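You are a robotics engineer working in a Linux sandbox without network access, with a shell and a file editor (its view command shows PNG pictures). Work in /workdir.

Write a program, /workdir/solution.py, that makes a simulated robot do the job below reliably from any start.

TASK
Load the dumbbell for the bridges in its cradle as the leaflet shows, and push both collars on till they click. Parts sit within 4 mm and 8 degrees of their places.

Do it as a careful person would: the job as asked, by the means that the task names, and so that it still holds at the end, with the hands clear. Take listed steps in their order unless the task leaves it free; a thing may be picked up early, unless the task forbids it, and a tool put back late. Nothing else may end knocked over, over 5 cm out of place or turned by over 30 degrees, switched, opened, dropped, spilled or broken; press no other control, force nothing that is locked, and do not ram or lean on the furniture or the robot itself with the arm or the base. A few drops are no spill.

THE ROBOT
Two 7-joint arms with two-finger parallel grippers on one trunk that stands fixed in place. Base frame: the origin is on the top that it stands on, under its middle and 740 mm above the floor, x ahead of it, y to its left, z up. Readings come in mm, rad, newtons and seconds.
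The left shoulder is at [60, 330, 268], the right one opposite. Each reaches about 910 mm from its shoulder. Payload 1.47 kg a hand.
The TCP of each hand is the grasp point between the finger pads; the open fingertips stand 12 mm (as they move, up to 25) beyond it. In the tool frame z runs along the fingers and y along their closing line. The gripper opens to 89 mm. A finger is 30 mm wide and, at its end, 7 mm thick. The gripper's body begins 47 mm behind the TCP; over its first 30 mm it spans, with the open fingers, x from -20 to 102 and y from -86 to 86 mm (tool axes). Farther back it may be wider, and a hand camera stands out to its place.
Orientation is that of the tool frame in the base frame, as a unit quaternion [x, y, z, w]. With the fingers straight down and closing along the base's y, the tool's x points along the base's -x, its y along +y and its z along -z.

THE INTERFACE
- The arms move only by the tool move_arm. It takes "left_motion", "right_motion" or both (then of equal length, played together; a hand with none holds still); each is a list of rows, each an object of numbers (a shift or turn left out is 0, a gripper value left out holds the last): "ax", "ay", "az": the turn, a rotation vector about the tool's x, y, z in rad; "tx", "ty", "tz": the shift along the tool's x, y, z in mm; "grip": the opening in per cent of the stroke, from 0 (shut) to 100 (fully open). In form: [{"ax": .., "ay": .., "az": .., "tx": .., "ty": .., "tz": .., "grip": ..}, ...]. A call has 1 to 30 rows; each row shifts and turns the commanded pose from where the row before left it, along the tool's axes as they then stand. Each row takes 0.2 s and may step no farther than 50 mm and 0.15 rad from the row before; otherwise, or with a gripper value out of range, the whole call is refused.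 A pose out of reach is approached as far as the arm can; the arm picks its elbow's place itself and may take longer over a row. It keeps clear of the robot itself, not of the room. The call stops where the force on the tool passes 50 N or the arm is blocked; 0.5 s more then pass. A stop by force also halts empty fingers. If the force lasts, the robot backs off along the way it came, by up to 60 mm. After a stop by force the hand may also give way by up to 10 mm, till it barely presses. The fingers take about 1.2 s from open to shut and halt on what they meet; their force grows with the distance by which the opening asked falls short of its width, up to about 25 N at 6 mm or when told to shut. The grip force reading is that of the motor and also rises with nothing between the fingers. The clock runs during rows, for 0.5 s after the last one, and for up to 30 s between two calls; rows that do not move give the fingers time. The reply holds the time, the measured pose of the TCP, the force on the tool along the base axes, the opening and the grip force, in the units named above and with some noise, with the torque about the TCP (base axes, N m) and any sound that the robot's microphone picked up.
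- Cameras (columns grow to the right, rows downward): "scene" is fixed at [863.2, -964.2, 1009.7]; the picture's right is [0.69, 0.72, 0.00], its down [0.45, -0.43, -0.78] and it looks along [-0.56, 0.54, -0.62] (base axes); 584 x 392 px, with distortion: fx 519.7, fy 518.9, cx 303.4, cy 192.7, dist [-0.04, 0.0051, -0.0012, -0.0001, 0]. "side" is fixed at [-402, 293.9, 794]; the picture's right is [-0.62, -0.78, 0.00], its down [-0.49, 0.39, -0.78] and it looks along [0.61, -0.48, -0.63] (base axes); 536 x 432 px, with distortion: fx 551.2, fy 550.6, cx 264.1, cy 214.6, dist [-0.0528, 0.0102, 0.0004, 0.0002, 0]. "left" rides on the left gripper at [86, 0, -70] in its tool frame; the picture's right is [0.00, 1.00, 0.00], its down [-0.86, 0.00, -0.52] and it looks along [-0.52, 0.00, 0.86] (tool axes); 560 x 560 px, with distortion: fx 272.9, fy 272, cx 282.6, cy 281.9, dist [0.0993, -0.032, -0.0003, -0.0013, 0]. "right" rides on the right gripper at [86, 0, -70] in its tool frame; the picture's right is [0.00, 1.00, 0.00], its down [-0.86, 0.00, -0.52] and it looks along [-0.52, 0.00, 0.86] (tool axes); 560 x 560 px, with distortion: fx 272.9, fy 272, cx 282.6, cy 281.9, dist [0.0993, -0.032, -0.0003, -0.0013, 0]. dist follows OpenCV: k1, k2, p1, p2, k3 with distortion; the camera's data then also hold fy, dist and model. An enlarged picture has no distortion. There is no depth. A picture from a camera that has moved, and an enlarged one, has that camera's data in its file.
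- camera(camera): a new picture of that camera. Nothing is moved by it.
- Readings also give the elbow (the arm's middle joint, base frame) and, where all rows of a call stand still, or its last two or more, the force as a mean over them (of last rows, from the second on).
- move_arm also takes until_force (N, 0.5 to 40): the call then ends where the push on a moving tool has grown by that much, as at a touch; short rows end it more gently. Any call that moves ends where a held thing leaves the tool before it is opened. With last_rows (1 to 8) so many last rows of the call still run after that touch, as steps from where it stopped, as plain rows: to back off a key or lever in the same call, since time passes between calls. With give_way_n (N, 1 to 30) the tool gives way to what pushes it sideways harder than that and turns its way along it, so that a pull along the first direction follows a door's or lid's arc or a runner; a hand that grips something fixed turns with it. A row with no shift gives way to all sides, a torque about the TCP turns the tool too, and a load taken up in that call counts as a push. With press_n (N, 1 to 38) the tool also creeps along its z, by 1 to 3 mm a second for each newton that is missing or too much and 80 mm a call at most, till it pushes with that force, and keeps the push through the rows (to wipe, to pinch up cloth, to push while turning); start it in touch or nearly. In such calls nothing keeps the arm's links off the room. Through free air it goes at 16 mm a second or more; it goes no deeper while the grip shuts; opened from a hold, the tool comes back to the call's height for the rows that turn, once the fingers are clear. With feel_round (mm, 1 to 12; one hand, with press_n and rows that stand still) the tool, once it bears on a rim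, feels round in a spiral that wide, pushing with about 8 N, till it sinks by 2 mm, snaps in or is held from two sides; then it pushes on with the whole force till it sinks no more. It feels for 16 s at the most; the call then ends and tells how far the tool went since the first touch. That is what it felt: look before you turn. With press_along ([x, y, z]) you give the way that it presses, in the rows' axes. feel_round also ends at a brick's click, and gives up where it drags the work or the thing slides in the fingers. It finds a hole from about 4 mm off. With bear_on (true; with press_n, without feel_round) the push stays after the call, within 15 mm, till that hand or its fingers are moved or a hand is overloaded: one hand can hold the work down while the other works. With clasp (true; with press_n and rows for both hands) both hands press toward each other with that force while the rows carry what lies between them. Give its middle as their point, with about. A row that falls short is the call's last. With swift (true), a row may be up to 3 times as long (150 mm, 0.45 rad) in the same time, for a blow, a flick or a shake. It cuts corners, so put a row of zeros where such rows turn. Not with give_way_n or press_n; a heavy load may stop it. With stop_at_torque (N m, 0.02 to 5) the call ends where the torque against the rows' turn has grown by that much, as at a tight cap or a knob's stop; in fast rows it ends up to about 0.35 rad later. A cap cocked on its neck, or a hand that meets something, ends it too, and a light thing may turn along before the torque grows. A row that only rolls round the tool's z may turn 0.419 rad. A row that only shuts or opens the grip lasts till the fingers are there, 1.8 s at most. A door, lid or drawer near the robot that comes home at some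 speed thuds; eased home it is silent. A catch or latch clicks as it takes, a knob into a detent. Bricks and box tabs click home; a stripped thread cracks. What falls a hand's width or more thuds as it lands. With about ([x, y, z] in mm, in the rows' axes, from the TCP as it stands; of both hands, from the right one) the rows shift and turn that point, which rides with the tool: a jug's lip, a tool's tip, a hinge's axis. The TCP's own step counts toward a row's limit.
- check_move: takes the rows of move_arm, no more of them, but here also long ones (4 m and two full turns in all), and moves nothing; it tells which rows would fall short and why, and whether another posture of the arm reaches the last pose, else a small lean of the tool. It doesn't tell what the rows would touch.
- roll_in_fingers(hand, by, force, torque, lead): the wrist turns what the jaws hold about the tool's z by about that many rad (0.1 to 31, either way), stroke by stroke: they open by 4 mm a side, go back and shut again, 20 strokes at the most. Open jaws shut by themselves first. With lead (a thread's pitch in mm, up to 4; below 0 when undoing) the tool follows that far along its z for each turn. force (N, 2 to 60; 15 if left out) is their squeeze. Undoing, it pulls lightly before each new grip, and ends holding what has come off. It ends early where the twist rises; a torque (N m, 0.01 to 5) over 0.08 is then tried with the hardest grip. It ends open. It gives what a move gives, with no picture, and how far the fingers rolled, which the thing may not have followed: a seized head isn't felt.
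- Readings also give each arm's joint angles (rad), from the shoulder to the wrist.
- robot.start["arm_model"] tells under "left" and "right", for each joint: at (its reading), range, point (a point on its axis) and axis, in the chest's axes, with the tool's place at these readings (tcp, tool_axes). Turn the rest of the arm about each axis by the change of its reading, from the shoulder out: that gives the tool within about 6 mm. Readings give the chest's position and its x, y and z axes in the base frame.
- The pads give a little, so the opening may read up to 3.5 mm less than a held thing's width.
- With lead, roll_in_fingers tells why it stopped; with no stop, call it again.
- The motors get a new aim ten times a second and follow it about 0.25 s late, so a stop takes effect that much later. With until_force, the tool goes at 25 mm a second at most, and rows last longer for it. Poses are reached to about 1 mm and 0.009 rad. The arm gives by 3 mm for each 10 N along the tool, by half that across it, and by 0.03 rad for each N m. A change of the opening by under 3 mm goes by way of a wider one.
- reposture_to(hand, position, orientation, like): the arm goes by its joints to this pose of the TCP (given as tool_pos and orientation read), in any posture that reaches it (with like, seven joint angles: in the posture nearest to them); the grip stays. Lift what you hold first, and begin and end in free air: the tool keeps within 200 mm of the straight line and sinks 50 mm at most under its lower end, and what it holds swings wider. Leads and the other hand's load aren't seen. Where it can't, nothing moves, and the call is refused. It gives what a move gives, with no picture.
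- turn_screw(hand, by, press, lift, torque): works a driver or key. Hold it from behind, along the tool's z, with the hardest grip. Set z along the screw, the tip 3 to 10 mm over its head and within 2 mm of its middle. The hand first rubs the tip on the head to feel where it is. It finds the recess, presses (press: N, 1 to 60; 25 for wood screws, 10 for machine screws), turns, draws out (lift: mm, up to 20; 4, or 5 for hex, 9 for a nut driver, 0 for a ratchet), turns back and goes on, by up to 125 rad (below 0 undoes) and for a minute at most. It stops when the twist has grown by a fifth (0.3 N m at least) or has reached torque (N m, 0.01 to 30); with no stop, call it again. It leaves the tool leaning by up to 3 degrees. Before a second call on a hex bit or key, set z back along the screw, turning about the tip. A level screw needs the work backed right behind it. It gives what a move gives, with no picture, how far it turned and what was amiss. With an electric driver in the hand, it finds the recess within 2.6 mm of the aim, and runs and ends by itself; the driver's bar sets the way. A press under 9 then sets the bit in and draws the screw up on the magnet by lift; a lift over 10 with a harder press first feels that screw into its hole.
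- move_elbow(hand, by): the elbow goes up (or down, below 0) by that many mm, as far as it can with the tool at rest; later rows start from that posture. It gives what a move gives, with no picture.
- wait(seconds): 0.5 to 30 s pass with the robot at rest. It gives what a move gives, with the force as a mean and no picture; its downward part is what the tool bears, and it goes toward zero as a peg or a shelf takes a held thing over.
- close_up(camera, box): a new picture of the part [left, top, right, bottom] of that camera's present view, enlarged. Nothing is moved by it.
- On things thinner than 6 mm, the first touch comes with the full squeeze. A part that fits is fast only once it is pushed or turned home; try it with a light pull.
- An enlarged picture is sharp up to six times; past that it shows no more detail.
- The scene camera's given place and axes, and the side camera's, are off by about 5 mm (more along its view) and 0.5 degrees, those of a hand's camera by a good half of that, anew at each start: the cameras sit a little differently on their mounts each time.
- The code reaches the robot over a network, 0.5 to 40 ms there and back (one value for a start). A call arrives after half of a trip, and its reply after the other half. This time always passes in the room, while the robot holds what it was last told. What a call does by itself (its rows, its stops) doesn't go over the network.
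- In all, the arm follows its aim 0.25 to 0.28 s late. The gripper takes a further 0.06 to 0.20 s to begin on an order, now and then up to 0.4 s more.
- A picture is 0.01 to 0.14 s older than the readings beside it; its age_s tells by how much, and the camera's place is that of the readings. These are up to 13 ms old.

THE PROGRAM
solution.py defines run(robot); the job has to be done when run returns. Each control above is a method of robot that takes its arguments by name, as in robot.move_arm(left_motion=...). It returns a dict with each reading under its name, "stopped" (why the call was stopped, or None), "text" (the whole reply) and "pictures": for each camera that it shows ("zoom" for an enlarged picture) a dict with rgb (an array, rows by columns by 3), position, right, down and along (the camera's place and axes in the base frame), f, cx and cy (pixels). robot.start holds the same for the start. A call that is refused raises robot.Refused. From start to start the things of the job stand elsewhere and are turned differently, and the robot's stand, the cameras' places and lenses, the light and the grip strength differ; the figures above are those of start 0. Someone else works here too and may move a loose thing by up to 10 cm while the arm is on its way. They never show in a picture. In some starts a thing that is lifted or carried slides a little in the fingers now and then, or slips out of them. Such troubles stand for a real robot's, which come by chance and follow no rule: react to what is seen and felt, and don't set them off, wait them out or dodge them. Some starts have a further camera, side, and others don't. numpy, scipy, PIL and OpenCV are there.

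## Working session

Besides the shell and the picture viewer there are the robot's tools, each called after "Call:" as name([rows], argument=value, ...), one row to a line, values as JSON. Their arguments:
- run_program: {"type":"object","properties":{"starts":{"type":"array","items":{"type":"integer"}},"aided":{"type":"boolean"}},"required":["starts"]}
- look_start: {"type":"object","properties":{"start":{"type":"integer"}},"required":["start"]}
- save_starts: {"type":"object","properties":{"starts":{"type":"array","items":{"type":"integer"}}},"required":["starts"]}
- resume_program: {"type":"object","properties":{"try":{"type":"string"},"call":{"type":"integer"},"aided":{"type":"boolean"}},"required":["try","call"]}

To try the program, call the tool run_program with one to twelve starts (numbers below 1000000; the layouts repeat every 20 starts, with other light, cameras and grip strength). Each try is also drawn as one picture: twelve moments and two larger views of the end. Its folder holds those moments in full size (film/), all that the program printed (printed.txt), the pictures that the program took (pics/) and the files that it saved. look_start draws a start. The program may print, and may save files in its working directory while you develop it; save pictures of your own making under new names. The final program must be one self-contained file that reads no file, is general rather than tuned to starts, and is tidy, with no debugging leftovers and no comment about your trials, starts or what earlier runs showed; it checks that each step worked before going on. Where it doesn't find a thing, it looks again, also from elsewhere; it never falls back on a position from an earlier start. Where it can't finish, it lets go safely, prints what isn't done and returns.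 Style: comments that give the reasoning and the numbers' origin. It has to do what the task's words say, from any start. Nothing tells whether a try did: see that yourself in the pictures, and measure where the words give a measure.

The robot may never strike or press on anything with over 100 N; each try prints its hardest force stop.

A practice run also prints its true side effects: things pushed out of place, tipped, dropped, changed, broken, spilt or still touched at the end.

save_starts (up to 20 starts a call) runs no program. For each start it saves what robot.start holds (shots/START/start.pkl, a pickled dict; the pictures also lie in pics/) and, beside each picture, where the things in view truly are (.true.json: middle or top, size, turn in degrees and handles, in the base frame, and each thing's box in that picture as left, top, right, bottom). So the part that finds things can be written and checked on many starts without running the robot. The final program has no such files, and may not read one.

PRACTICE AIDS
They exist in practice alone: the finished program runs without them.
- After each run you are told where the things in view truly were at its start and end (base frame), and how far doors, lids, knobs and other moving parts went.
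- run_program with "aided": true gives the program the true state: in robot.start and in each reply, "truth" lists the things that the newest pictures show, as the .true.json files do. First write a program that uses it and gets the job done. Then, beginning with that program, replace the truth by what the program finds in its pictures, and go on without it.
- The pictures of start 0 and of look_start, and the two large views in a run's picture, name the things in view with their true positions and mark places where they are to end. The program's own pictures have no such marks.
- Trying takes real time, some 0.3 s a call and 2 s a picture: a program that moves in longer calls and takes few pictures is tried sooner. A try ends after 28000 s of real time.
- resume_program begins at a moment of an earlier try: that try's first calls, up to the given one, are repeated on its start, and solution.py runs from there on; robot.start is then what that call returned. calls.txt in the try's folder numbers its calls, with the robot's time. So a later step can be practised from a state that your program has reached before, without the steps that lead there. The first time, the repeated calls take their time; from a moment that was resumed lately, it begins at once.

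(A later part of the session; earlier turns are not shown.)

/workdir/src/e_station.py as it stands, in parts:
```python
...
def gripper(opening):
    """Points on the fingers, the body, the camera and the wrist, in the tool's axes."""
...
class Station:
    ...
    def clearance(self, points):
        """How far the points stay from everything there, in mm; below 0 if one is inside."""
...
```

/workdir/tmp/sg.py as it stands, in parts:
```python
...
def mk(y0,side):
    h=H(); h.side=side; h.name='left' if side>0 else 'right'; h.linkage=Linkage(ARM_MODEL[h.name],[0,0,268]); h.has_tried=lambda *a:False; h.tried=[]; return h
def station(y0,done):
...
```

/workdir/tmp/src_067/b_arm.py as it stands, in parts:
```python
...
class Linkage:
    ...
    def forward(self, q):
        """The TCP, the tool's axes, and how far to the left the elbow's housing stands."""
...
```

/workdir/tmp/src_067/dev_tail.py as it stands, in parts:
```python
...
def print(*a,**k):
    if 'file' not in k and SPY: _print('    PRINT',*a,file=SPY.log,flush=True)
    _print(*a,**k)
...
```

```bash
cd /workdir && show(){ awk "/$2/{f=1} f{print; n++} n>=$3{exit}" runs/071_start$1/log.txt | grep -v "close_up\|FIT" | cut -c1-$4; }; show 611 "FIT locate v35" 32 330; echo =====604; show 604 "FIT locate v24" 12 300; echo ...;  show 604 "FIT locate v28" 26 260
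```

```text
235 373s move r [234.9, -157.8, 199.6] F [0.4, 0.0, -0.4] M [0.02, 0.0, 0.05] w 7.4 q [ 0.71 -0.67 -0.03  2.68  0.1   1.26 -0.92] W334  
236 376s repo r [161.5, -202.6, 101.8] F [0.0, 1.1, 0.7] M [0.0, -0.03, 0.05] w 7.4 q [ 0.37 -0.63  0.05  2.99  0.41  1.22 -2.62] W334  
237 377s move r [143.9, -197.6, 72.0] F [0.4, -0.5, -0.2] M [0.0, -0.02, -0.01] w 7.4 q [ 0.43 -0.59  0.08  3.06  0.48  1.09 -2.63] W334  
238 378s move r [145.2, -196.6, 71.4] F [0.0, -0.4, 0.1] M [0.01, 0.04, -0.02] w 7.4 q [ 0.43 -0.58  0.08  3.06  0.49  1.08 -2.63] W334  
      changed [('large', 120, -275, 6, 100, 180)]
239 380s move r [126.4, -189.2, 36.9] F [-0.1, 0.1, 0.2] M [-0.02, -0.01, -0.01] w 7.4 q [ 0.76 -0.46 -0.18  3.13  0.47  0.84 -2.57] W334  
240 381s move r [125.9, -189.9, 33.2] F [0.0, 0.0, -0.1] M [-0.01, -0.04, -0.01] w 7.4 q [ 0.77 -0.44 -0.18  3.14  0.48  0.81 -2.58] W335 stopped in row 4 (right hand): UNTIL; the commanded pose now lies on the row's line, as far along as the tool  
      changed [('large', 248, -230, 53, -129, 86)]
241 384s move r [140.9, -161.2, 29.1] F [-3.5, -5.9, 10.3] M [-0.18, 0.07, 0.01] w 7.6 q [ 0.87 -0.27 -0.18  3.03  0.6   0.76 -2.61] W334  
242 388s move r [158.6, -119.2, 28.9] F [-0.9, -1.9, 4.5] M [-0.09, 0.06, 0.01] w 7.3 q [ 0.94 -0.13 -0.15  2.89  0.7   0.75 -2.61] W335  
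243 391s move r [195.9, -104.0, 29.2] F [0.1, 0.7, 0.9] M [-0.01, 0.0, 0.01] w 7.3 q [ 0.91 -0.02 -0.17  2.77  0.68  0.78 -2.63] W335  
      changed [('leaflet', 671, 0, 133, 90, 0)]
244 395s move r [245.0, -96.3, 29.2] F [-0.5, 0.0, 0.8] M [0.01, 0.01, -0.03] w 7.3 q [ 0.86  0.1  -0.21  2.61  0.63  0.85 -2.67] W335  
245 397s move r [242.7, -96.5, 59.6] F [0.7, 0.4, 0.0] M [0.02, 0.03, -0.02] w 7.3 q [ 0.85 -0.01 -0.21  2.62  0.55  0.92 -2.58] W335  
246 399s repo r [245.3, -96.1, 190.3] F [0.4, 0.0, -0.2] M [-0.01, 0.0, 0.0] w 7.3 q [ 0.63 -0.31 -0.04  2.49  0.42  1.31 -2.37] W335  
247 400s move r [245.3, -96.1, 190.1] F [0.0, -0.1, -0.4] M [0.0, 0.03, -0.03] w 30.0 q [ 0.64 -0.3  -0.04  2.48  0.42  1.31 -2.38] W335  
      changed [('leaflet', 671, 0, 133, 90, 0)]
248 403s repo r [245.6, -21.2, 134.6] F [0.1, -0.1, 1.0] M [0.0, 0.0, -0.04] w 30.0 q [ 0.99 -0.23  0.04  2.57  0.01  0.8  -0.55] W335  
249 404s move r [245.3, -22.1, 66.2] F [-0.4, 0.0, -0.1] M [-0.03, -0.01, 0.01] w 30.0 q [ 0.98 -0.05  0.04  2.64  0.    0.56 -0.55] W335  
250 405s move r [245.5, -21.1, 65.4] F [-1.2, 0.2, 0.2] M [0.02, -0.01, 0.01] w 30.0 q [ 0.98 -0.05  0.05  2.64  0.    0.55 -0.54] W335  
251 407s move r [246.5, -21.1, 24.9] F [-0.5, 0.0, 2.4] M [0.02, 0.04, -0.03] w 30.0 q [ 0.98  0.09  0.05  2.65 -0.01  0.41 -0.54] W335  
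252 411s move r [247.6, -65.1, 25.0] F [0.7, 2.1, 1.9] M [-0.02, 0.04, -0.02] w 30.0 q [ 0.93 -0.01  0.02  2.77  0.    0.38 -0.62] W335  
    PRINT the right large plate at 70 mm: the large plate is not at the rack
253 412s move r [246.9, -66.0, 24.1] F [0.5, 0.6, 2.9] M [0.0, 0.01, 0.0] w 39.9 q [ 0.93 -0.01  0.02  2.77  0.    0.37 -0.62] W335  
254 414s move r [246.8, -66.4, 114.6] F [-0.2, 0.2, 0.1] M [0.02, 0.0, 0.04] w 39.9 q [ 0.93 -0.32  0.03  2.72  0.01  0.73 -0.63] W335  
255 416s repo r [273.1, -157.7, 187.9] F [-0.4, 0.5, 0.9] M [0.01, 0.0, 0.0] w 39.9 q [ 0.64 -0.6  -0.    2.68  0.06  1.12 -0.16] W335  
256 418s repo r [300.1, -249.7, 260.1] F [-0.4, -0.2, -0.1] M [0.03, 0.0, 0.0] w 39.9 q [ 0.28 -0.63 -0.    2.48  0.05  1.46  0.27] W335  
257 419s wait r [300.2, -249.3, 260.3] F [-0.7, 0.5, 0.6] M [-0.02, -0.01, -0.01] w 39.9 q [ 0.28 -0.63 -0.    2.48  0.05  1.46  0.27] W335  
259 421s repo r [234.8, -307.8, 200.2] F [0.2, 0.7, -0.9] M [0.01, 0.0, 0.01] w 39.9 q [ 0.08 -0.94  0.02  2.81  0.03  1.45  1.65] W335  
=====604
147 227s move r [234.4, -154.8, 199.7] F [-0.3, -0.2, -0.7] M [-0.01, 0.0, -0.04] w 7.8 q [ 0.71 -0.66 -0.02  2.68  0.1   1.26 -0.91] W334  
148 230s repo r [175.1, -199.8, 100.2] F [-0.5, 0.0, 0.0] M [0.05, 0.01, 0.0] w 7.8 q [ 0.44 -0.57 -0.04  2.96  0.37  1.17 -2.59] W334  
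149 230s move r [159.3, -194.3, 70.0] F [0.0, -0.5, -0.3] M [-0.03, -0.01, 0.01] w 7.8 q [ 0.49 -0.5  -0.02  3.02  0.43  1.04 -2.62] W334  
150 231s move r [158.1, -193.6, 69.8] F [-0.1, -0.3, 0.2] M [0.02, -0.04, 0.01] w 7.8 q [ 0.5  -0.5  -0.01  3.02  0.44  1.04 -2.61] W334  
151 233s move r [150.4, -189.5, 53.5] F [-0.1, -0.1, 0.1] M [0.01, 0.04, -0.01] w 7.8 q [ 0.54 -0.46  0.    3.06  0.49  0.95 -2.63] W334 stopped in row 5 (right hand): UNTIL; the commanded pose now lies on the row's line, as far along as the tool  
    PRINT the right large plate at 70 mm: the fingers met something on their way in
152 234s move r [150.3, -190.0, 53.8] F [-0.6, -0.2, -0.1] M [-0.02, -0.09, -0.01] w 17.6 q [ 0.54 -0.45  0.    3.05  0.49  0.95 -2.63] W334  
153 236s move r [192.3, -205.6, 132.5] F [0.7, 0.4, -0.8] M [-0.03, -0.03, -0.02] w 17.6 q [ 0.42 -0.59 -0.07  2.86  0.3   1.29 -2.57] W334  
154 238s repo r [245.3, -227.2, 195.5] F [1.6, 0.0, 0.0] M [0.02, 0.0, -0.01] w 17.6 q [ 0.35 -0.65 -0.04  2.68  0.17  1.4  -1.15] W334  
155 241s repo r [299.9, -249.5, 260.0] F [-0.8, 0.1, -0.3] M [0.03, 0.0, 0.0] w 17.6 q [ 0.27 -0.63  0.    2.48  0.05  1.46  0.27] W334  
...
167 261s move r [234.9, -154.7, 199.5] F [0.0, -0.9, -0.5] M [0.0, -0.04, -0.04] w 8.1 q [ 0.71 -0.66 -0.02  2.68  0.1   1.26 -0.92] W334  
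168 265s repo r [192.5, -177.7, 92.9] F [0.7, 0.2, 0.5] M [0.0, -0.05, -0.02] w 8.1 q [ 0.86 -0.11 -0.29  2.63  0.24  1.28 -2.88] W334  
169 266s move r [169.0, -181.4, 66.2] F [0.4, -0.1, 0.8] M [0.06, -0.01, -0.02] w 8.1 q [ 0.88 -0.09 -0.27  2.72  0.28  1.17 -2.89] W334  
170 266s move r [170.1, -181.3, 66.4] F [-0.1, -0.2, 0.6] M [-0.02, 0.05, 0.01] w 8.1 q [ 0.88 -0.09 -0.27  2.72  0.28  1.17 -2.89] W334  
171 268s move r [145.5, -186.9, 34.9] F [1.1, 0.1, 0.4] M [-0.03, -0.01, -0.02] w 8.1 q [ 0.9  -0.04 -0.24  2.81  0.35  1.04 -2.93] W334  
172 270s move r [146.0, -186.8, 30.7] F [0.7, 0.4, -0.3] M [0.0, 0.0, 0.01] w 8.1 q [ 0.9  -0.02 -0.24  2.8   0.35  1.02 -2.94] W334 stopped in row 4 (right hand): UNTIL; the commanded pose now lies on the row's line, as far along as the tool  
      changed [('large', 146, -167, 6, 101, 180)]
173 272s move r [147.5, -159.0, 30.1] F [-1.2, -2.6, 0.8] M [-0.05, -0.01, -0.03] w 8.5 q [ 0.93  0.04 -0.2   2.74  0.42  1.03 -2.92] W334  
      changed [('large', 159, -125, 5, 89, 180)]
174 276s move r [162.8, -119.4, 29.9] F [-0.6, -3.3, 3.3] M [-0.01, 0.06, 0.03] w 7.8 q [ 0.95  0.14 -0.16  2.61  0.46  1.06 -2.89] W334  
      changed [('large', 192, -106, 6, 86, 180)]
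175 279s move r [200.5, -104.2, 32.6] F [-2.8, -1.0, 7.0] M [-0.02, 0.07, 0.03] w 7.7 q [ 0.91  0.22 -0.17  2.47  0.43  1.12 -2.91] W334  
      changed [('large', 242, -96, 6, 88, 180), ('leaflet', 422, 0, 133, -89, 0), ('leaflet', 671, 0, 133, 90, 0)]
176 283s move r [251.6, -94.6, 34.9] F [-3.4, -0.9, 2.8] M [-0.03, 0.1, 0.0] w 8.0 q [ 0.86  0.33 -0.19  2.3   0.39  1.2  -2.93] W334  ['the right wrist leant on something, up to 7 N']
177 285s move r [251.2, -95.1, 63.9] F [0.3, 0.2, -0.4] M [0.02, 0.01, 0.0] w 8.0 q [ 0.85  0.25 -0.19  2.3   0.36  1.26 -2.89] W334  
178 287s repo r [251.5, -94.3, 190.0] F [0.6, -0.1, 0.3] M [0.0, 0.01, -0.02] w 8.0 q [ 0.82 -0.   -0.18  2.19  0.29  1.59 -2.76] W334  
179 288s move r [251.6, -94.1, 190.0] F [0.5, -0.9, -1.0] M [0.01, 0.03, 0.01] w 30.0 q [ 0.82  0.   -0.18  2.19  0.29  1.59 -2.76] W334  
180 290s repo r [248.8, -58.2, 162.9] F [-0.3, -0.4, 0.8] M [0.0, 0.02, 0.01] w 30.0 q [ 0.86 -0.16 -0.03  2.39  0.22  1.21 -1.68] W334  
181 292s repo r [247.1, -22.1, 134.7] F [0.7, -0.4, -0.2] M [0.0, 0.01, 0.0] w 30.0 q [ 0.99 -0.23  0.04  2.57  0.01  0.8  -0.56] W334  
182 293s move r [246.6, -21.5, 65.7] F [0.4, -0.3, 0.7] M [0.02, 0.0, 0.02] w 30.0 q [ 0.98 -0.04  0.05  2.63  0.    0.56 -0.55] W334  
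183 294s move r [246.6, -21.6, 64.7] F [-0.1, -0.1, -0.4] M [0.02, 0.01, 0.02] w 30.0 q [ 0.98 -0.04  0.05  2.63  0.    0.55 -0.55] W334  
184 296s move r [247.4, -23.0, 25.1] F [-0.1, 0.2, -0.4] M [-0.03, -0.01, -0.01] w 30.0 q [ 0.97  0.09  0.05  2.65 -0.01  0.41 -0.54] W334  
185 297s move r [247.0, -21.5, 25.1] F [-0.3, 0.3, 0.0] M [-0.02, -0.01, 0.02] w 30.0 q [ 0.97  0.09  0.05  2.65 -0.01  0.41 -0.54] W334  
      changed [('dumbbell', 125, -2, 62, 180, 90), ('large', 125, 69, 60, 180, 90), ('large', 248, 232, 53, -180, 90), ('small', 247, 278, 43, 180, 90), ('large', 246, -117, 6, 91, 180), ('large', 248, -232, 53, -180, 90), ('small', 243, -278, 43, 0, 90), ('lo
```

```bash
cd /workdir && show(){ awk "/$2/{f=1} f{print; n++} n>=$3{exit}" runs/071_start$1/log.txt | grep -v "close_up\|FIT" | cut -c1-$4; }; echo ====605; show 605 "FIT locate v27" 24 260; echo =====617; show 617 "FIT locate v22" 12 300; grep -n "leaflet', 4[0-9][0-9]" runs/071_start604/log.txt runs/071_start605/log.txt | cut -c1-200 | head
```

```text
====605
162 255s move r [234.7, -197.0, 200.2] F [-0.4, -0.1, -0.3] M [-0.01, -0.04, -0.01] w 7.5 q [ 0.58 -0.76 -0.02  2.73  0.08  1.32 -1.02] W347  
163 258s repo r [179.7, -236.2, 92.5] F [0.0, 0.6, 0.2] M [-0.01, 0.0, -0.02] w 7.5 q [ 0.5  -0.31 -0.26  2.83  0.22  1.26 -2.82] W347  
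164 258s move r [156.1, -232.2, 66.4] F [0.0, -0.2, 0.0] M [0.01, 0.0, 0.01] w 7.5 q [ 0.53 -0.29 -0.24  2.92  0.27  1.15 -2.84] W347  
165 259s move r [157.7, -232.3, 66.4] F [0.1, -0.1, 0.4] M [0.0, 0.02, 0.04] w 7.5 q [ 0.53 -0.29 -0.24  2.92  0.27  1.15 -2.84] W347  
166 261s move r [133.4, -227.8, 34.9] F [0.2, 0.0, 0.5] M [-0.02, 0.01, -0.02] w 7.5 q [ 0.58 -0.21 -0.22  2.99  0.36  1.   -2.88] W347  
167 263s move r [133.5, -227.8, 31.1] F [-0.7, -0.2, -0.1] M [0.0, -0.01, 0.03] w 7.5 q [ 0.58 -0.19 -0.22  2.99  0.37  0.98 -2.89] W347 stopped in row 4 (right hand): UNTIL; the commanded pose now lies on the row's line, as far along as the tool  
      changed [('large', 143, -212, 5, 74, 180)]
168 265s move r [147.8, -208.3, 30.0] F [-1.2, -2.9, 4.4] M [-0.01, 0.04, -0.04] w 7.2 q [ 0.62 -0.11 -0.19  2.92  0.43  0.98 -2.89] W347  
      changed [('large', 160, -175, 5, 74, 180)]
169 268s move r [164.2, -169.9, 28.9] F [0.2, -1.4, 3.5] M [0.01, 0.04, 0.02] w 8.2 q [ 0.68 -0.02 -0.14  2.81  0.53  0.98 -2.87] W347  
      changed [('large', 193, -155, 5, 64, 180)]
170 272s move r [201.5, -153.8, 32.4] F [-1.6, -0.7, 2.8] M [0.0, 0.04, 0.04] w 7.3 q [ 0.67  0.08 -0.14  2.68  0.52  1.03 -2.86] W347  
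      changed [('large', 242, -144, 5, 62, 180), ('leaflet', 422, -51, 133, -89, 0), ('leaflet', 671, -50, 133, 90, 0)]
171 276s move r [251.7, -145.2, 33.9] F [-3.5, -1.0, 5.5] M [0.01, 0.12, 0.03] w 6.8 q [ 0.62  0.19 -0.16  2.5   0.48  1.1  -2.88] W347  ['the right wrist leant on something, up to 5 N']
      changed [('large', 242, -144, 6, 62, 180)]
172 277s move r [251.7, -145.7, 63.7] F [0.5, 0.4, 0.3] M [0.01, 0.02, 0.02] w 7.4 q [ 0.62  0.1  -0.16  2.51  0.44  1.17 -2.82] W347  
173 279s repo r [252.4, -145.1, 190.7] F [0.2, 0.5, -0.2] M [0.01, -0.03, -0.01] w 7.4 q [ 0.45 -0.18 -0.02  2.4   0.37  1.53 -2.67] W347  
174 280s move r [251.6, -145.0, 189.6] F [0.6, 0.2, -0.6] M [0.0, 0.01, 0.02] w 29.6 q [ 0.45 -0.18 -0.03  2.4   0.37  1.54 -2.68] W347  
      changed [('leaflet', 671, -50, 133, 90, 0)]
175 282s repo r [249.3, -107.8, 162.0] F [-0.3, 0.2, -0.1] M [-0.03, 0.01, 0.0] w 29.6 q [ 0.7  -0.35 -0.02  2.57  0.28  1.16 -1.68] W347  
176 284s repo r [246.9, -69.8, 135.3] F [0.2, 0.7, -0.5] M [0.0, 0.04, -0.01] w 29.6 q [ 0.95 -0.38 -0.01  2.7  -0.01  0.81 -0.62] W347  
177 286s move r [248.1, -70.5, 64.1] F [-0.1, 0.4, 0.8] M [-0.04, 0.03, 0.01] w 29.6 q [ 0.95 -0.17 -0.    2.77  0.    0.54 -0.63] W347  
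=====617
131 201s move l [234.5, 127.0, 200.2] F [-0.9, 0.6, 0.0] M [0.01, 0.01, 0.01] w 7.6 q [-0.12 -0.81  0.74  2.59  0.58  1.42  1.82] W340  
132 207s repo l [172.4, 111.4, 103.0] F [0.8, 0.9, 0.1] M [-0.03, -0.02, -0.01] w 7.6 q [ 0.   -0.66  0.71  2.91  0.99  1.22 -2.46] W360  
133 208s move l [157.5, 100.5, 73.7] F [-0.5, 0.0, 0.1] M [-0.01, 0.0, 0.0] w 7.6 q [ 0.04 -0.56  0.81  2.94  1.11  1.09 -2.48] W353  
134 209s move l [158.5, 100.2, 73.8] F [0.2, -0.6, -0.2] M [0.02, 0.03, 0.01] w 7.6 q [ 0.04 -0.56  0.81  2.94  1.11  1.09 -2.48] W353  
135 210s move l [158.6, 100.0, 72.6] F [0.2, 0.9, 0.6] M [-0.02, 0.0, 0.0] w 7.6 q [ 0.04 -0.55  0.81  2.94  1.11  1.08 -2.49] W352  
      changed [('large', 248, 128, 53, 119, 95)]
136 212s move l [147.0, 89.8, 43.0] F [-0.3, -0.2, 0.9] M [-0.02, -0.08, 0.04] w 7.6 q [ 0.05 -0.39  0.93  2.94  1.23  0.9  -2.53] W339 stopped in row 7 (left hand): UNTIL; the commanded pose now lies on the row's line, as far along as the tool g 
    PRINT the left large plate at 70 mm: the fingers met something on their way in
      changed [('large', 248, 129, 53, 120, 95)]
137 213s move l [147.0, 89.9, 43.0] F [1.1, -0.1, -0.5] M [0.0, 0.0, 0.0] w 17.6 q [ 0.05 -0.39  0.93  2.94  1.23  0.9  -2.54] W339  
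runs/071_start604/log.txt:240:      changed [('large', 242, -96, 6, 88, 180), ('leaflet', 422, 0, 133, -89, 0), ('leaflet', 671, 0, 133, 90, 0)]
runs/071_start604/log.txt:251:      changed [('dumbbell', 125, -2, 62, 180, 90), ('large', 125, 69, 60, 180, 90), ('large', 248, 232, 53, -180, 90), ('small', 247, 278, 43, 180, 90), ('large', 246, -1
runs/071_start605/log.txt:233:      changed [('large', 242, -144, 5, 62, 180), ('leaflet', 422, -51, 133, -89, 0), ('leaflet', 671, -50, 133, 90, 0)]
```

```bash
cd /workdir && cat > tmp/cal.py <<'E'
exec(open('tmp/sg.py').read().split("if __name__=='__main__':\n  for")[0])
np.set_printoptions(precision=1,suppress=True,linewidth=200)
def plate(c):
    return np.array([[c[0]+r*math.cos(a),c[1]+y,c[2]+r*math.sin(a)] for a in np.radians(range(0,360,4)) for r,y in ((48,3.7),(48,-3.7),(46.2,5.5),(46.2,-5.5))])
def show(tag,side,p,q,c,y0):
    L=mk(0,side).linkage; _,R,_=L.forward(np.array(q)); p=np.array(p)
    T=(plate(c)-p)@R; r=np.hypot(T[:,0],T[:,1]); out=[]
    for lo,hi in ((-62,-47),(-77,-62),(-90,-77),(-105,-90),(-130,-105)):
        m=(T[:,2]>lo)&(T[:,2]<=hi)
        if m.any(): i=np.flatnonzero(m)[r[m].argmin()]; out.append(f'{T[i]} r{r[i]:.0f}')
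    st=station(y0,[(1,0),(1,0)])
    print(tag,'model %.1f'%st.clearance(p+gripper(8)@R.T),*out)
show('617 hit ',1,[147,89.8,43],[0.05,-0.39,0.93,2.94,1.23,0.9,-2.53],(248,132,53),-100)
show('604 hit ',-1,[150.4,-189.5,53.5],[0.54,-0.46,0,3.06,0.49,0.95,-2.63],(248,-232,53),0)
show('611 free',-1,[126.4,-189.2,36.9],[0.76,-0.46,-0.18,3.13,0.47,0.84,-2.57],(248,-232,53),0)
show('611 hit?',-1,[133,-176,31],[0.82,-0.36,-0.18,3.08,0.54,0.78,-2.6],(248,-232,53),0)
show('611 end ',-1,[140.9,-161.2,29.1],[0.87,-0.27,-0.18,3.03,0.6,0.76,-2.61],(248,-232,53),0)
show('604 free',-1,[146,-186.8,30.7],[0.9,-0.02,-0.24,2.8,0.35,1.02,-2.94],(248,-232,53),0)
show('605 free',-1,[133.5,-227.8,31.1],[0.58,-0.19,-0.22,2.99,0.37,0.98,-2.89],(248,-282,53),-50)
show('605 free',-1,[147.8,-208.3,30],[0.62,-0.11,-0.19,2.92,0.43,0.98,-2.89],(248,-282,53),-50)
show('528 free',1,[137.9,184.6,34.5],[0.17,-0.35,0.55,3.01,0.71,0.96,-2.88],(248,232,53),0)
for tag,p,q,y0 in (('604 leaf',[251.6,-94.6,34.9],[0.86,0.33,-0.19,2.3,0.39,1.2,-2.93],0),('605 leaf',[251.7,-145.2,33.9],[0.62,0.19,-0.16,2.5,0.48,1.1,-2.88],-50),('611 free',[245,-96.3,29.2],[0.86,0.1,-0.21,2.61,0.63,0.85,-2.67],0)):
    L=mk(0,-1).linkage; _,R,_=L.forward(np.array(q)); G=gripper(8); P=np.array(p)+G@R.T; x,y,z=(P-[124.5,y0,0]).T
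    g=np.maximum.reduce([0.81*(185+0.725*z-x),np.abs(y)-245,z-268]); i=g.argmin(); print(tag,g[i].round(1),G[i],P[i],R[:,2]*10)
    print('   ',[(int(zz),round(g[G[:,2]==zz].min())) for zz in range(-100,-281,-30)])
E
python tmp/cal.py; grep -n "leant on" runs/0[5-7]*/log.txt | cut -c1-60,150-330 | head -20
```

```text
617 hit  model 6.3 [-44.7  -7.  -59.8] r45 [-43.8  -9.  -66.1] r45 [-44.4 -14.4 -78.3] r47 [-52.2 -15.8 -91.4] r54 [ -67.2  -32.5 -105.4] r75
604 hit  model 10.5 [-45.6 -16.8 -58. ] r49 [-46.6 -15.4 -64.4] r49 [-52.8 -10.9 -79.2] r54 [-63.6  -5.5 -90.7] r64
611 free model 7.9 [-60.2 -11.8 -61.4] r61 [-56.8 -10.5 -74.2] r58 [-56.4  -9.5 -80.8] r57 [-57.4  -7.4 -90.6] r58 [ -63.5   -2.8 -105.4] r64
611 hit? model 2.0 [-60.1 -24.4 -59.7] r65 [-53.4 -25.6 -74.7] r59 [-52.7 -23.4 -87.9] r58 [-53.1 -22.7 -91.2] r58 [ -58.3  -18.4 -106.4] r61
611 end  model 0.0 [-56.7 -41.1 -60.3] r70 [-51.  -40.3 -75.3] r65 [-50.2 -38.3 -88. ] r63 [-50.5 -37.7 -91.1] r63 [ -55.3  -33.6 -105.9] r65
604 free model 0.3 [-15.  -49.3 -61.7] r52 [-14.  -49.6 -64.7] r51 [-12.2 -50.8 -77.4] r52 [-14.  -52.4 -90. ] r54 [ -19.3  -56.7 -105.1] r60
605 free model 2.1 [-48.9 -35.3 -60.8] r60 [-37.7 -35.1 -76.4] r52 [-34.1 -34.1 -88.7] r48 [ -34.1  -32.6 -101.5] r47 [ -35.4  -31.7 -107.7] r48
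605 free model 1.3 [-33.1 -58.  -61.7] r67 [-25.9 -57.5 -76.1] r63 [-24.  -56.4 -88.7] r61 [ -26.6  -54.3 -104.4] r60 [ -27.8  -53.9 -107.4] r61
528 free model 5.2 [-45.9  32.  -59.8] r56 [-43.5  30.8 -76.3] r53 [-43.7  30.5 -79.6] r53 [-46.8  28.8 -92.5] r55 [ -55.4   26.3 -106.5] r61
604 leaf 0.6 [ -48.    0. -280.] [466. -55. 217.] [-6.4 -1.2 -7.6]
    [(-100, 13), (-130, 11), (-160, 9), (-190, 7), (-220, 5), (-250, 3), (-280, 1)]
605 leaf 2.1 [ -48.    0. -280.] [ 464.7 -184.7  217.6] [-6.3  1.2 -7.7]
    [(-100, 13), (-130, 11), (-160, 9), (-190, 8), (-220, 6), (-250, 4), (-280, 2)]
611 free 35.4 [ -41.6   24.  -100. ] [ 334.4 -103.1   94.5] [-4.7  1.7 -8.6]
    [(-100, 35), (-130, 39), (-160, 43), (-190, 46), (-220, 50), (-250, 54), (-280, 57)]
runs/061_start509/log.txt:165:147 748s repo l [111.6, 168.0,  1.59  1.68] W553 stopped (left hand): the arm was blocked (forearm on something outside); the commanded pose is now the measure ['the left forearm leant on something, up to 160 N'
runs/061_start509/log.txt:167:148 749s move l [111.5, 168.0,  1.59  1.68] W553  ['the left forearm leant on something, up to 49 N', 'hardest press of base, trunk or arm so far: 126 N', 'stops so far: 1']
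runs/066_start482/log.txt:832:572 862s move l [244.6, 231.9,8   1.61] W545 stopped in row 1 (left hand): the arm was blocked (forearm on something outside); the commanded pose is now th ['the left forearm leant on something, up to 136 N', 'h
runs/071_start604/log.txt:241:176 283s move r [251.6, -94.6,2  -2.93] W334  ['the right wrist leant on something, up to 7 N']
runs/071_start605/log.txt:234:171 276s move r [251.7, -145.21.1  -2.88] W347  ['the right wrist leant on something, up to 5 N']
```

```bash
cd /workdir && ls && cat mk.sh && wc -l src/*.py && grep -n "def gripper" -A45 src/*.py | head -120
```

```text
ck.py
devlib.py
fitdev.py
head.py
kin.py
mk.sh
pics
res.py
runs
sh.py
shots
solution.py
sq.py
src
src_v1
start0
sv.py
t1.py
t2.py
t3.py
t4.py
t5.py
t6.py
t7.py
tmp
tv1.py
tv2.py
tv3.py
tv4.py
tv5.py
tv6.py
tv7.py
v1.py
v2.py
vis.py
#!/bin/bash
cd /workdir
P="src/a_head.py src/b_arm.py src/c_vision.py src/d_hand.py src/e_station.py src/f_job.py"
if [ "$1" = final ]; then cat $P > solution.py
else cat $P src/dev_model.py src/dev_log.py src/dev_tail.py $1 > solution.py; fi
python -c "import ast;ast.parse(open('solution.py').read())" && python -c "import solution" && wc -l solution.py
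   58 src/a_head.py
  189 src/b_arm.py
  190 src/c_vision.py
  158 src/d_hand.py
   21 src/dev_drop.py
   36 src/dev_log.py
    1 src/dev_model.py
   33 src/dev_tail.py
   21 src/dev_topple.py
  173 src/e_station.py
  542 src/f_job.py
   32 src/t_look.py
   62 src/t_mech.py
   22 src/t_reach.py
 1538 total
src/e_station.py:17:def gripper(opening):
src/e_station.py-18-    """Points on the fingers, the body, the camera and the wrist, in the tool's axes."""
src/e_station.py-19-    tip, half = fingertip(opening), opening / 2
src/e_station.py-20-    points = []
src/e_station.py-21-    for back in np.linspace(0, tip + 47, 9):  # a finger is 7 mm thick at its end, and grows
src/e_station.py-22-        thick = np.interp(back, [0, 25, 70], [7, 14, 42])
src/e_station.py-23-        points += [(x, side * (half + t), tip - back) for x in (-15, 0, 15) for side in (1, -1)
src/e_station.py-24-                   for t in (0, thick / 2, thick)]
src/e_station.py-25-    points += [(x, y, z) for x in (-20, 20) for y in np.linspace(-1, 1, 11) * (42 + half) for z in (-47, -77)]
src/e_station.py-26-    points += [(x, y, z) for x, z in ((45, -47), (75, -47), (102, -47), (117, -70), (110, -100))
src/e_station.py-27-               for y in (-25, -8, 8, 25)]
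src/e_station.py-28-    points += [(x, y, -77) for x, y in circle(40, 12)]
src/e_station.py-29-    points += [(x, y, z) for x, y in circle(48, 12) for z in range(-100, -281, -30)]
src/e_station.py-30-    return np.array(points, float)
src/e_station.py-31-
src/e_station.py-32-
src/e_station.py-33-def straddles(axis):
src/e_station.py-34-    """Tool axes with the fingers on the faces of a standing ring, leant in its plane; none if it lies."""
src/e_station.py-35-    if abs(axis[2]) > 0.85:  # it leans by more than 58 degrees
src/e_station.py-36-        return []
src/e_station.py-37-    down = unit(axis[2] * axis - Z)
src/e_station.py-38-    return [np.c_[np.cross(y, z), y, z] for lean in range(-48, 49, 3)
src/e_station.py-39-            for y in (axis, -axis) for z in [turn(axis, lean) @ down]]
src/e_station.py-40-
src/e_station.py-41-
src/e_station.py-42-def spans(part, p, turned, lean, cant=0):
src/e_station.py-43-    """TCP poses with the fingers across the rim of a lying ring.
src/e_station.py-44-
src/e_station.py-45-    The wrist leans away from the camera by lean, and toward one of the fingers by cant.
src/e_station.py-46-    """
src/e_station.py-47-    if part is LARGE:  # it is wider than the jaws open
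src/e_station.py-48-        return []
src/e_station.py-49-    level, low = align(Z, turned[:, 1] * np.sign(turned[2, 1])), -np.sign(lean)
src/e_station.py-50-    corner = [15 * low, 0, fingertip(2 * part.radius)]  # the fingers' lowest; it goes 1.5 mm over the support
src/e_station.py-51-    return [(p + flat @ [3 * low, 0, part.half - 1.5] - R @ corner, R) for yaw in range(0, 360, 10)
src/e_station.py-52-            for flat in [level @ attitude(yaw)] for R in [flat @ turn(X, cant) @ turn(Y, lean)]]
src/e_station.py-53-
src/e_station.py-54-
src/e_station.py-55-def sweep(points, poses):
src/e_station.py-56-    """Where points of the tool pass in straight moves through these poses, after the first."""
src/e_station.py-57-    return np.concatenate([p0 + part * (p1 - p0) + points @ between(R0, R1, part).T
src/e_station.py-58-                           for (p0, R0), (p1, R1) in zip(poses, poses[1:])
src/e_station.py-59-                           for part in np.linspace(0, 1, 13)[1:]])
src/e_station.py-60-
src/e_station.py-61-
src/e_station.py-62-class Station:
```

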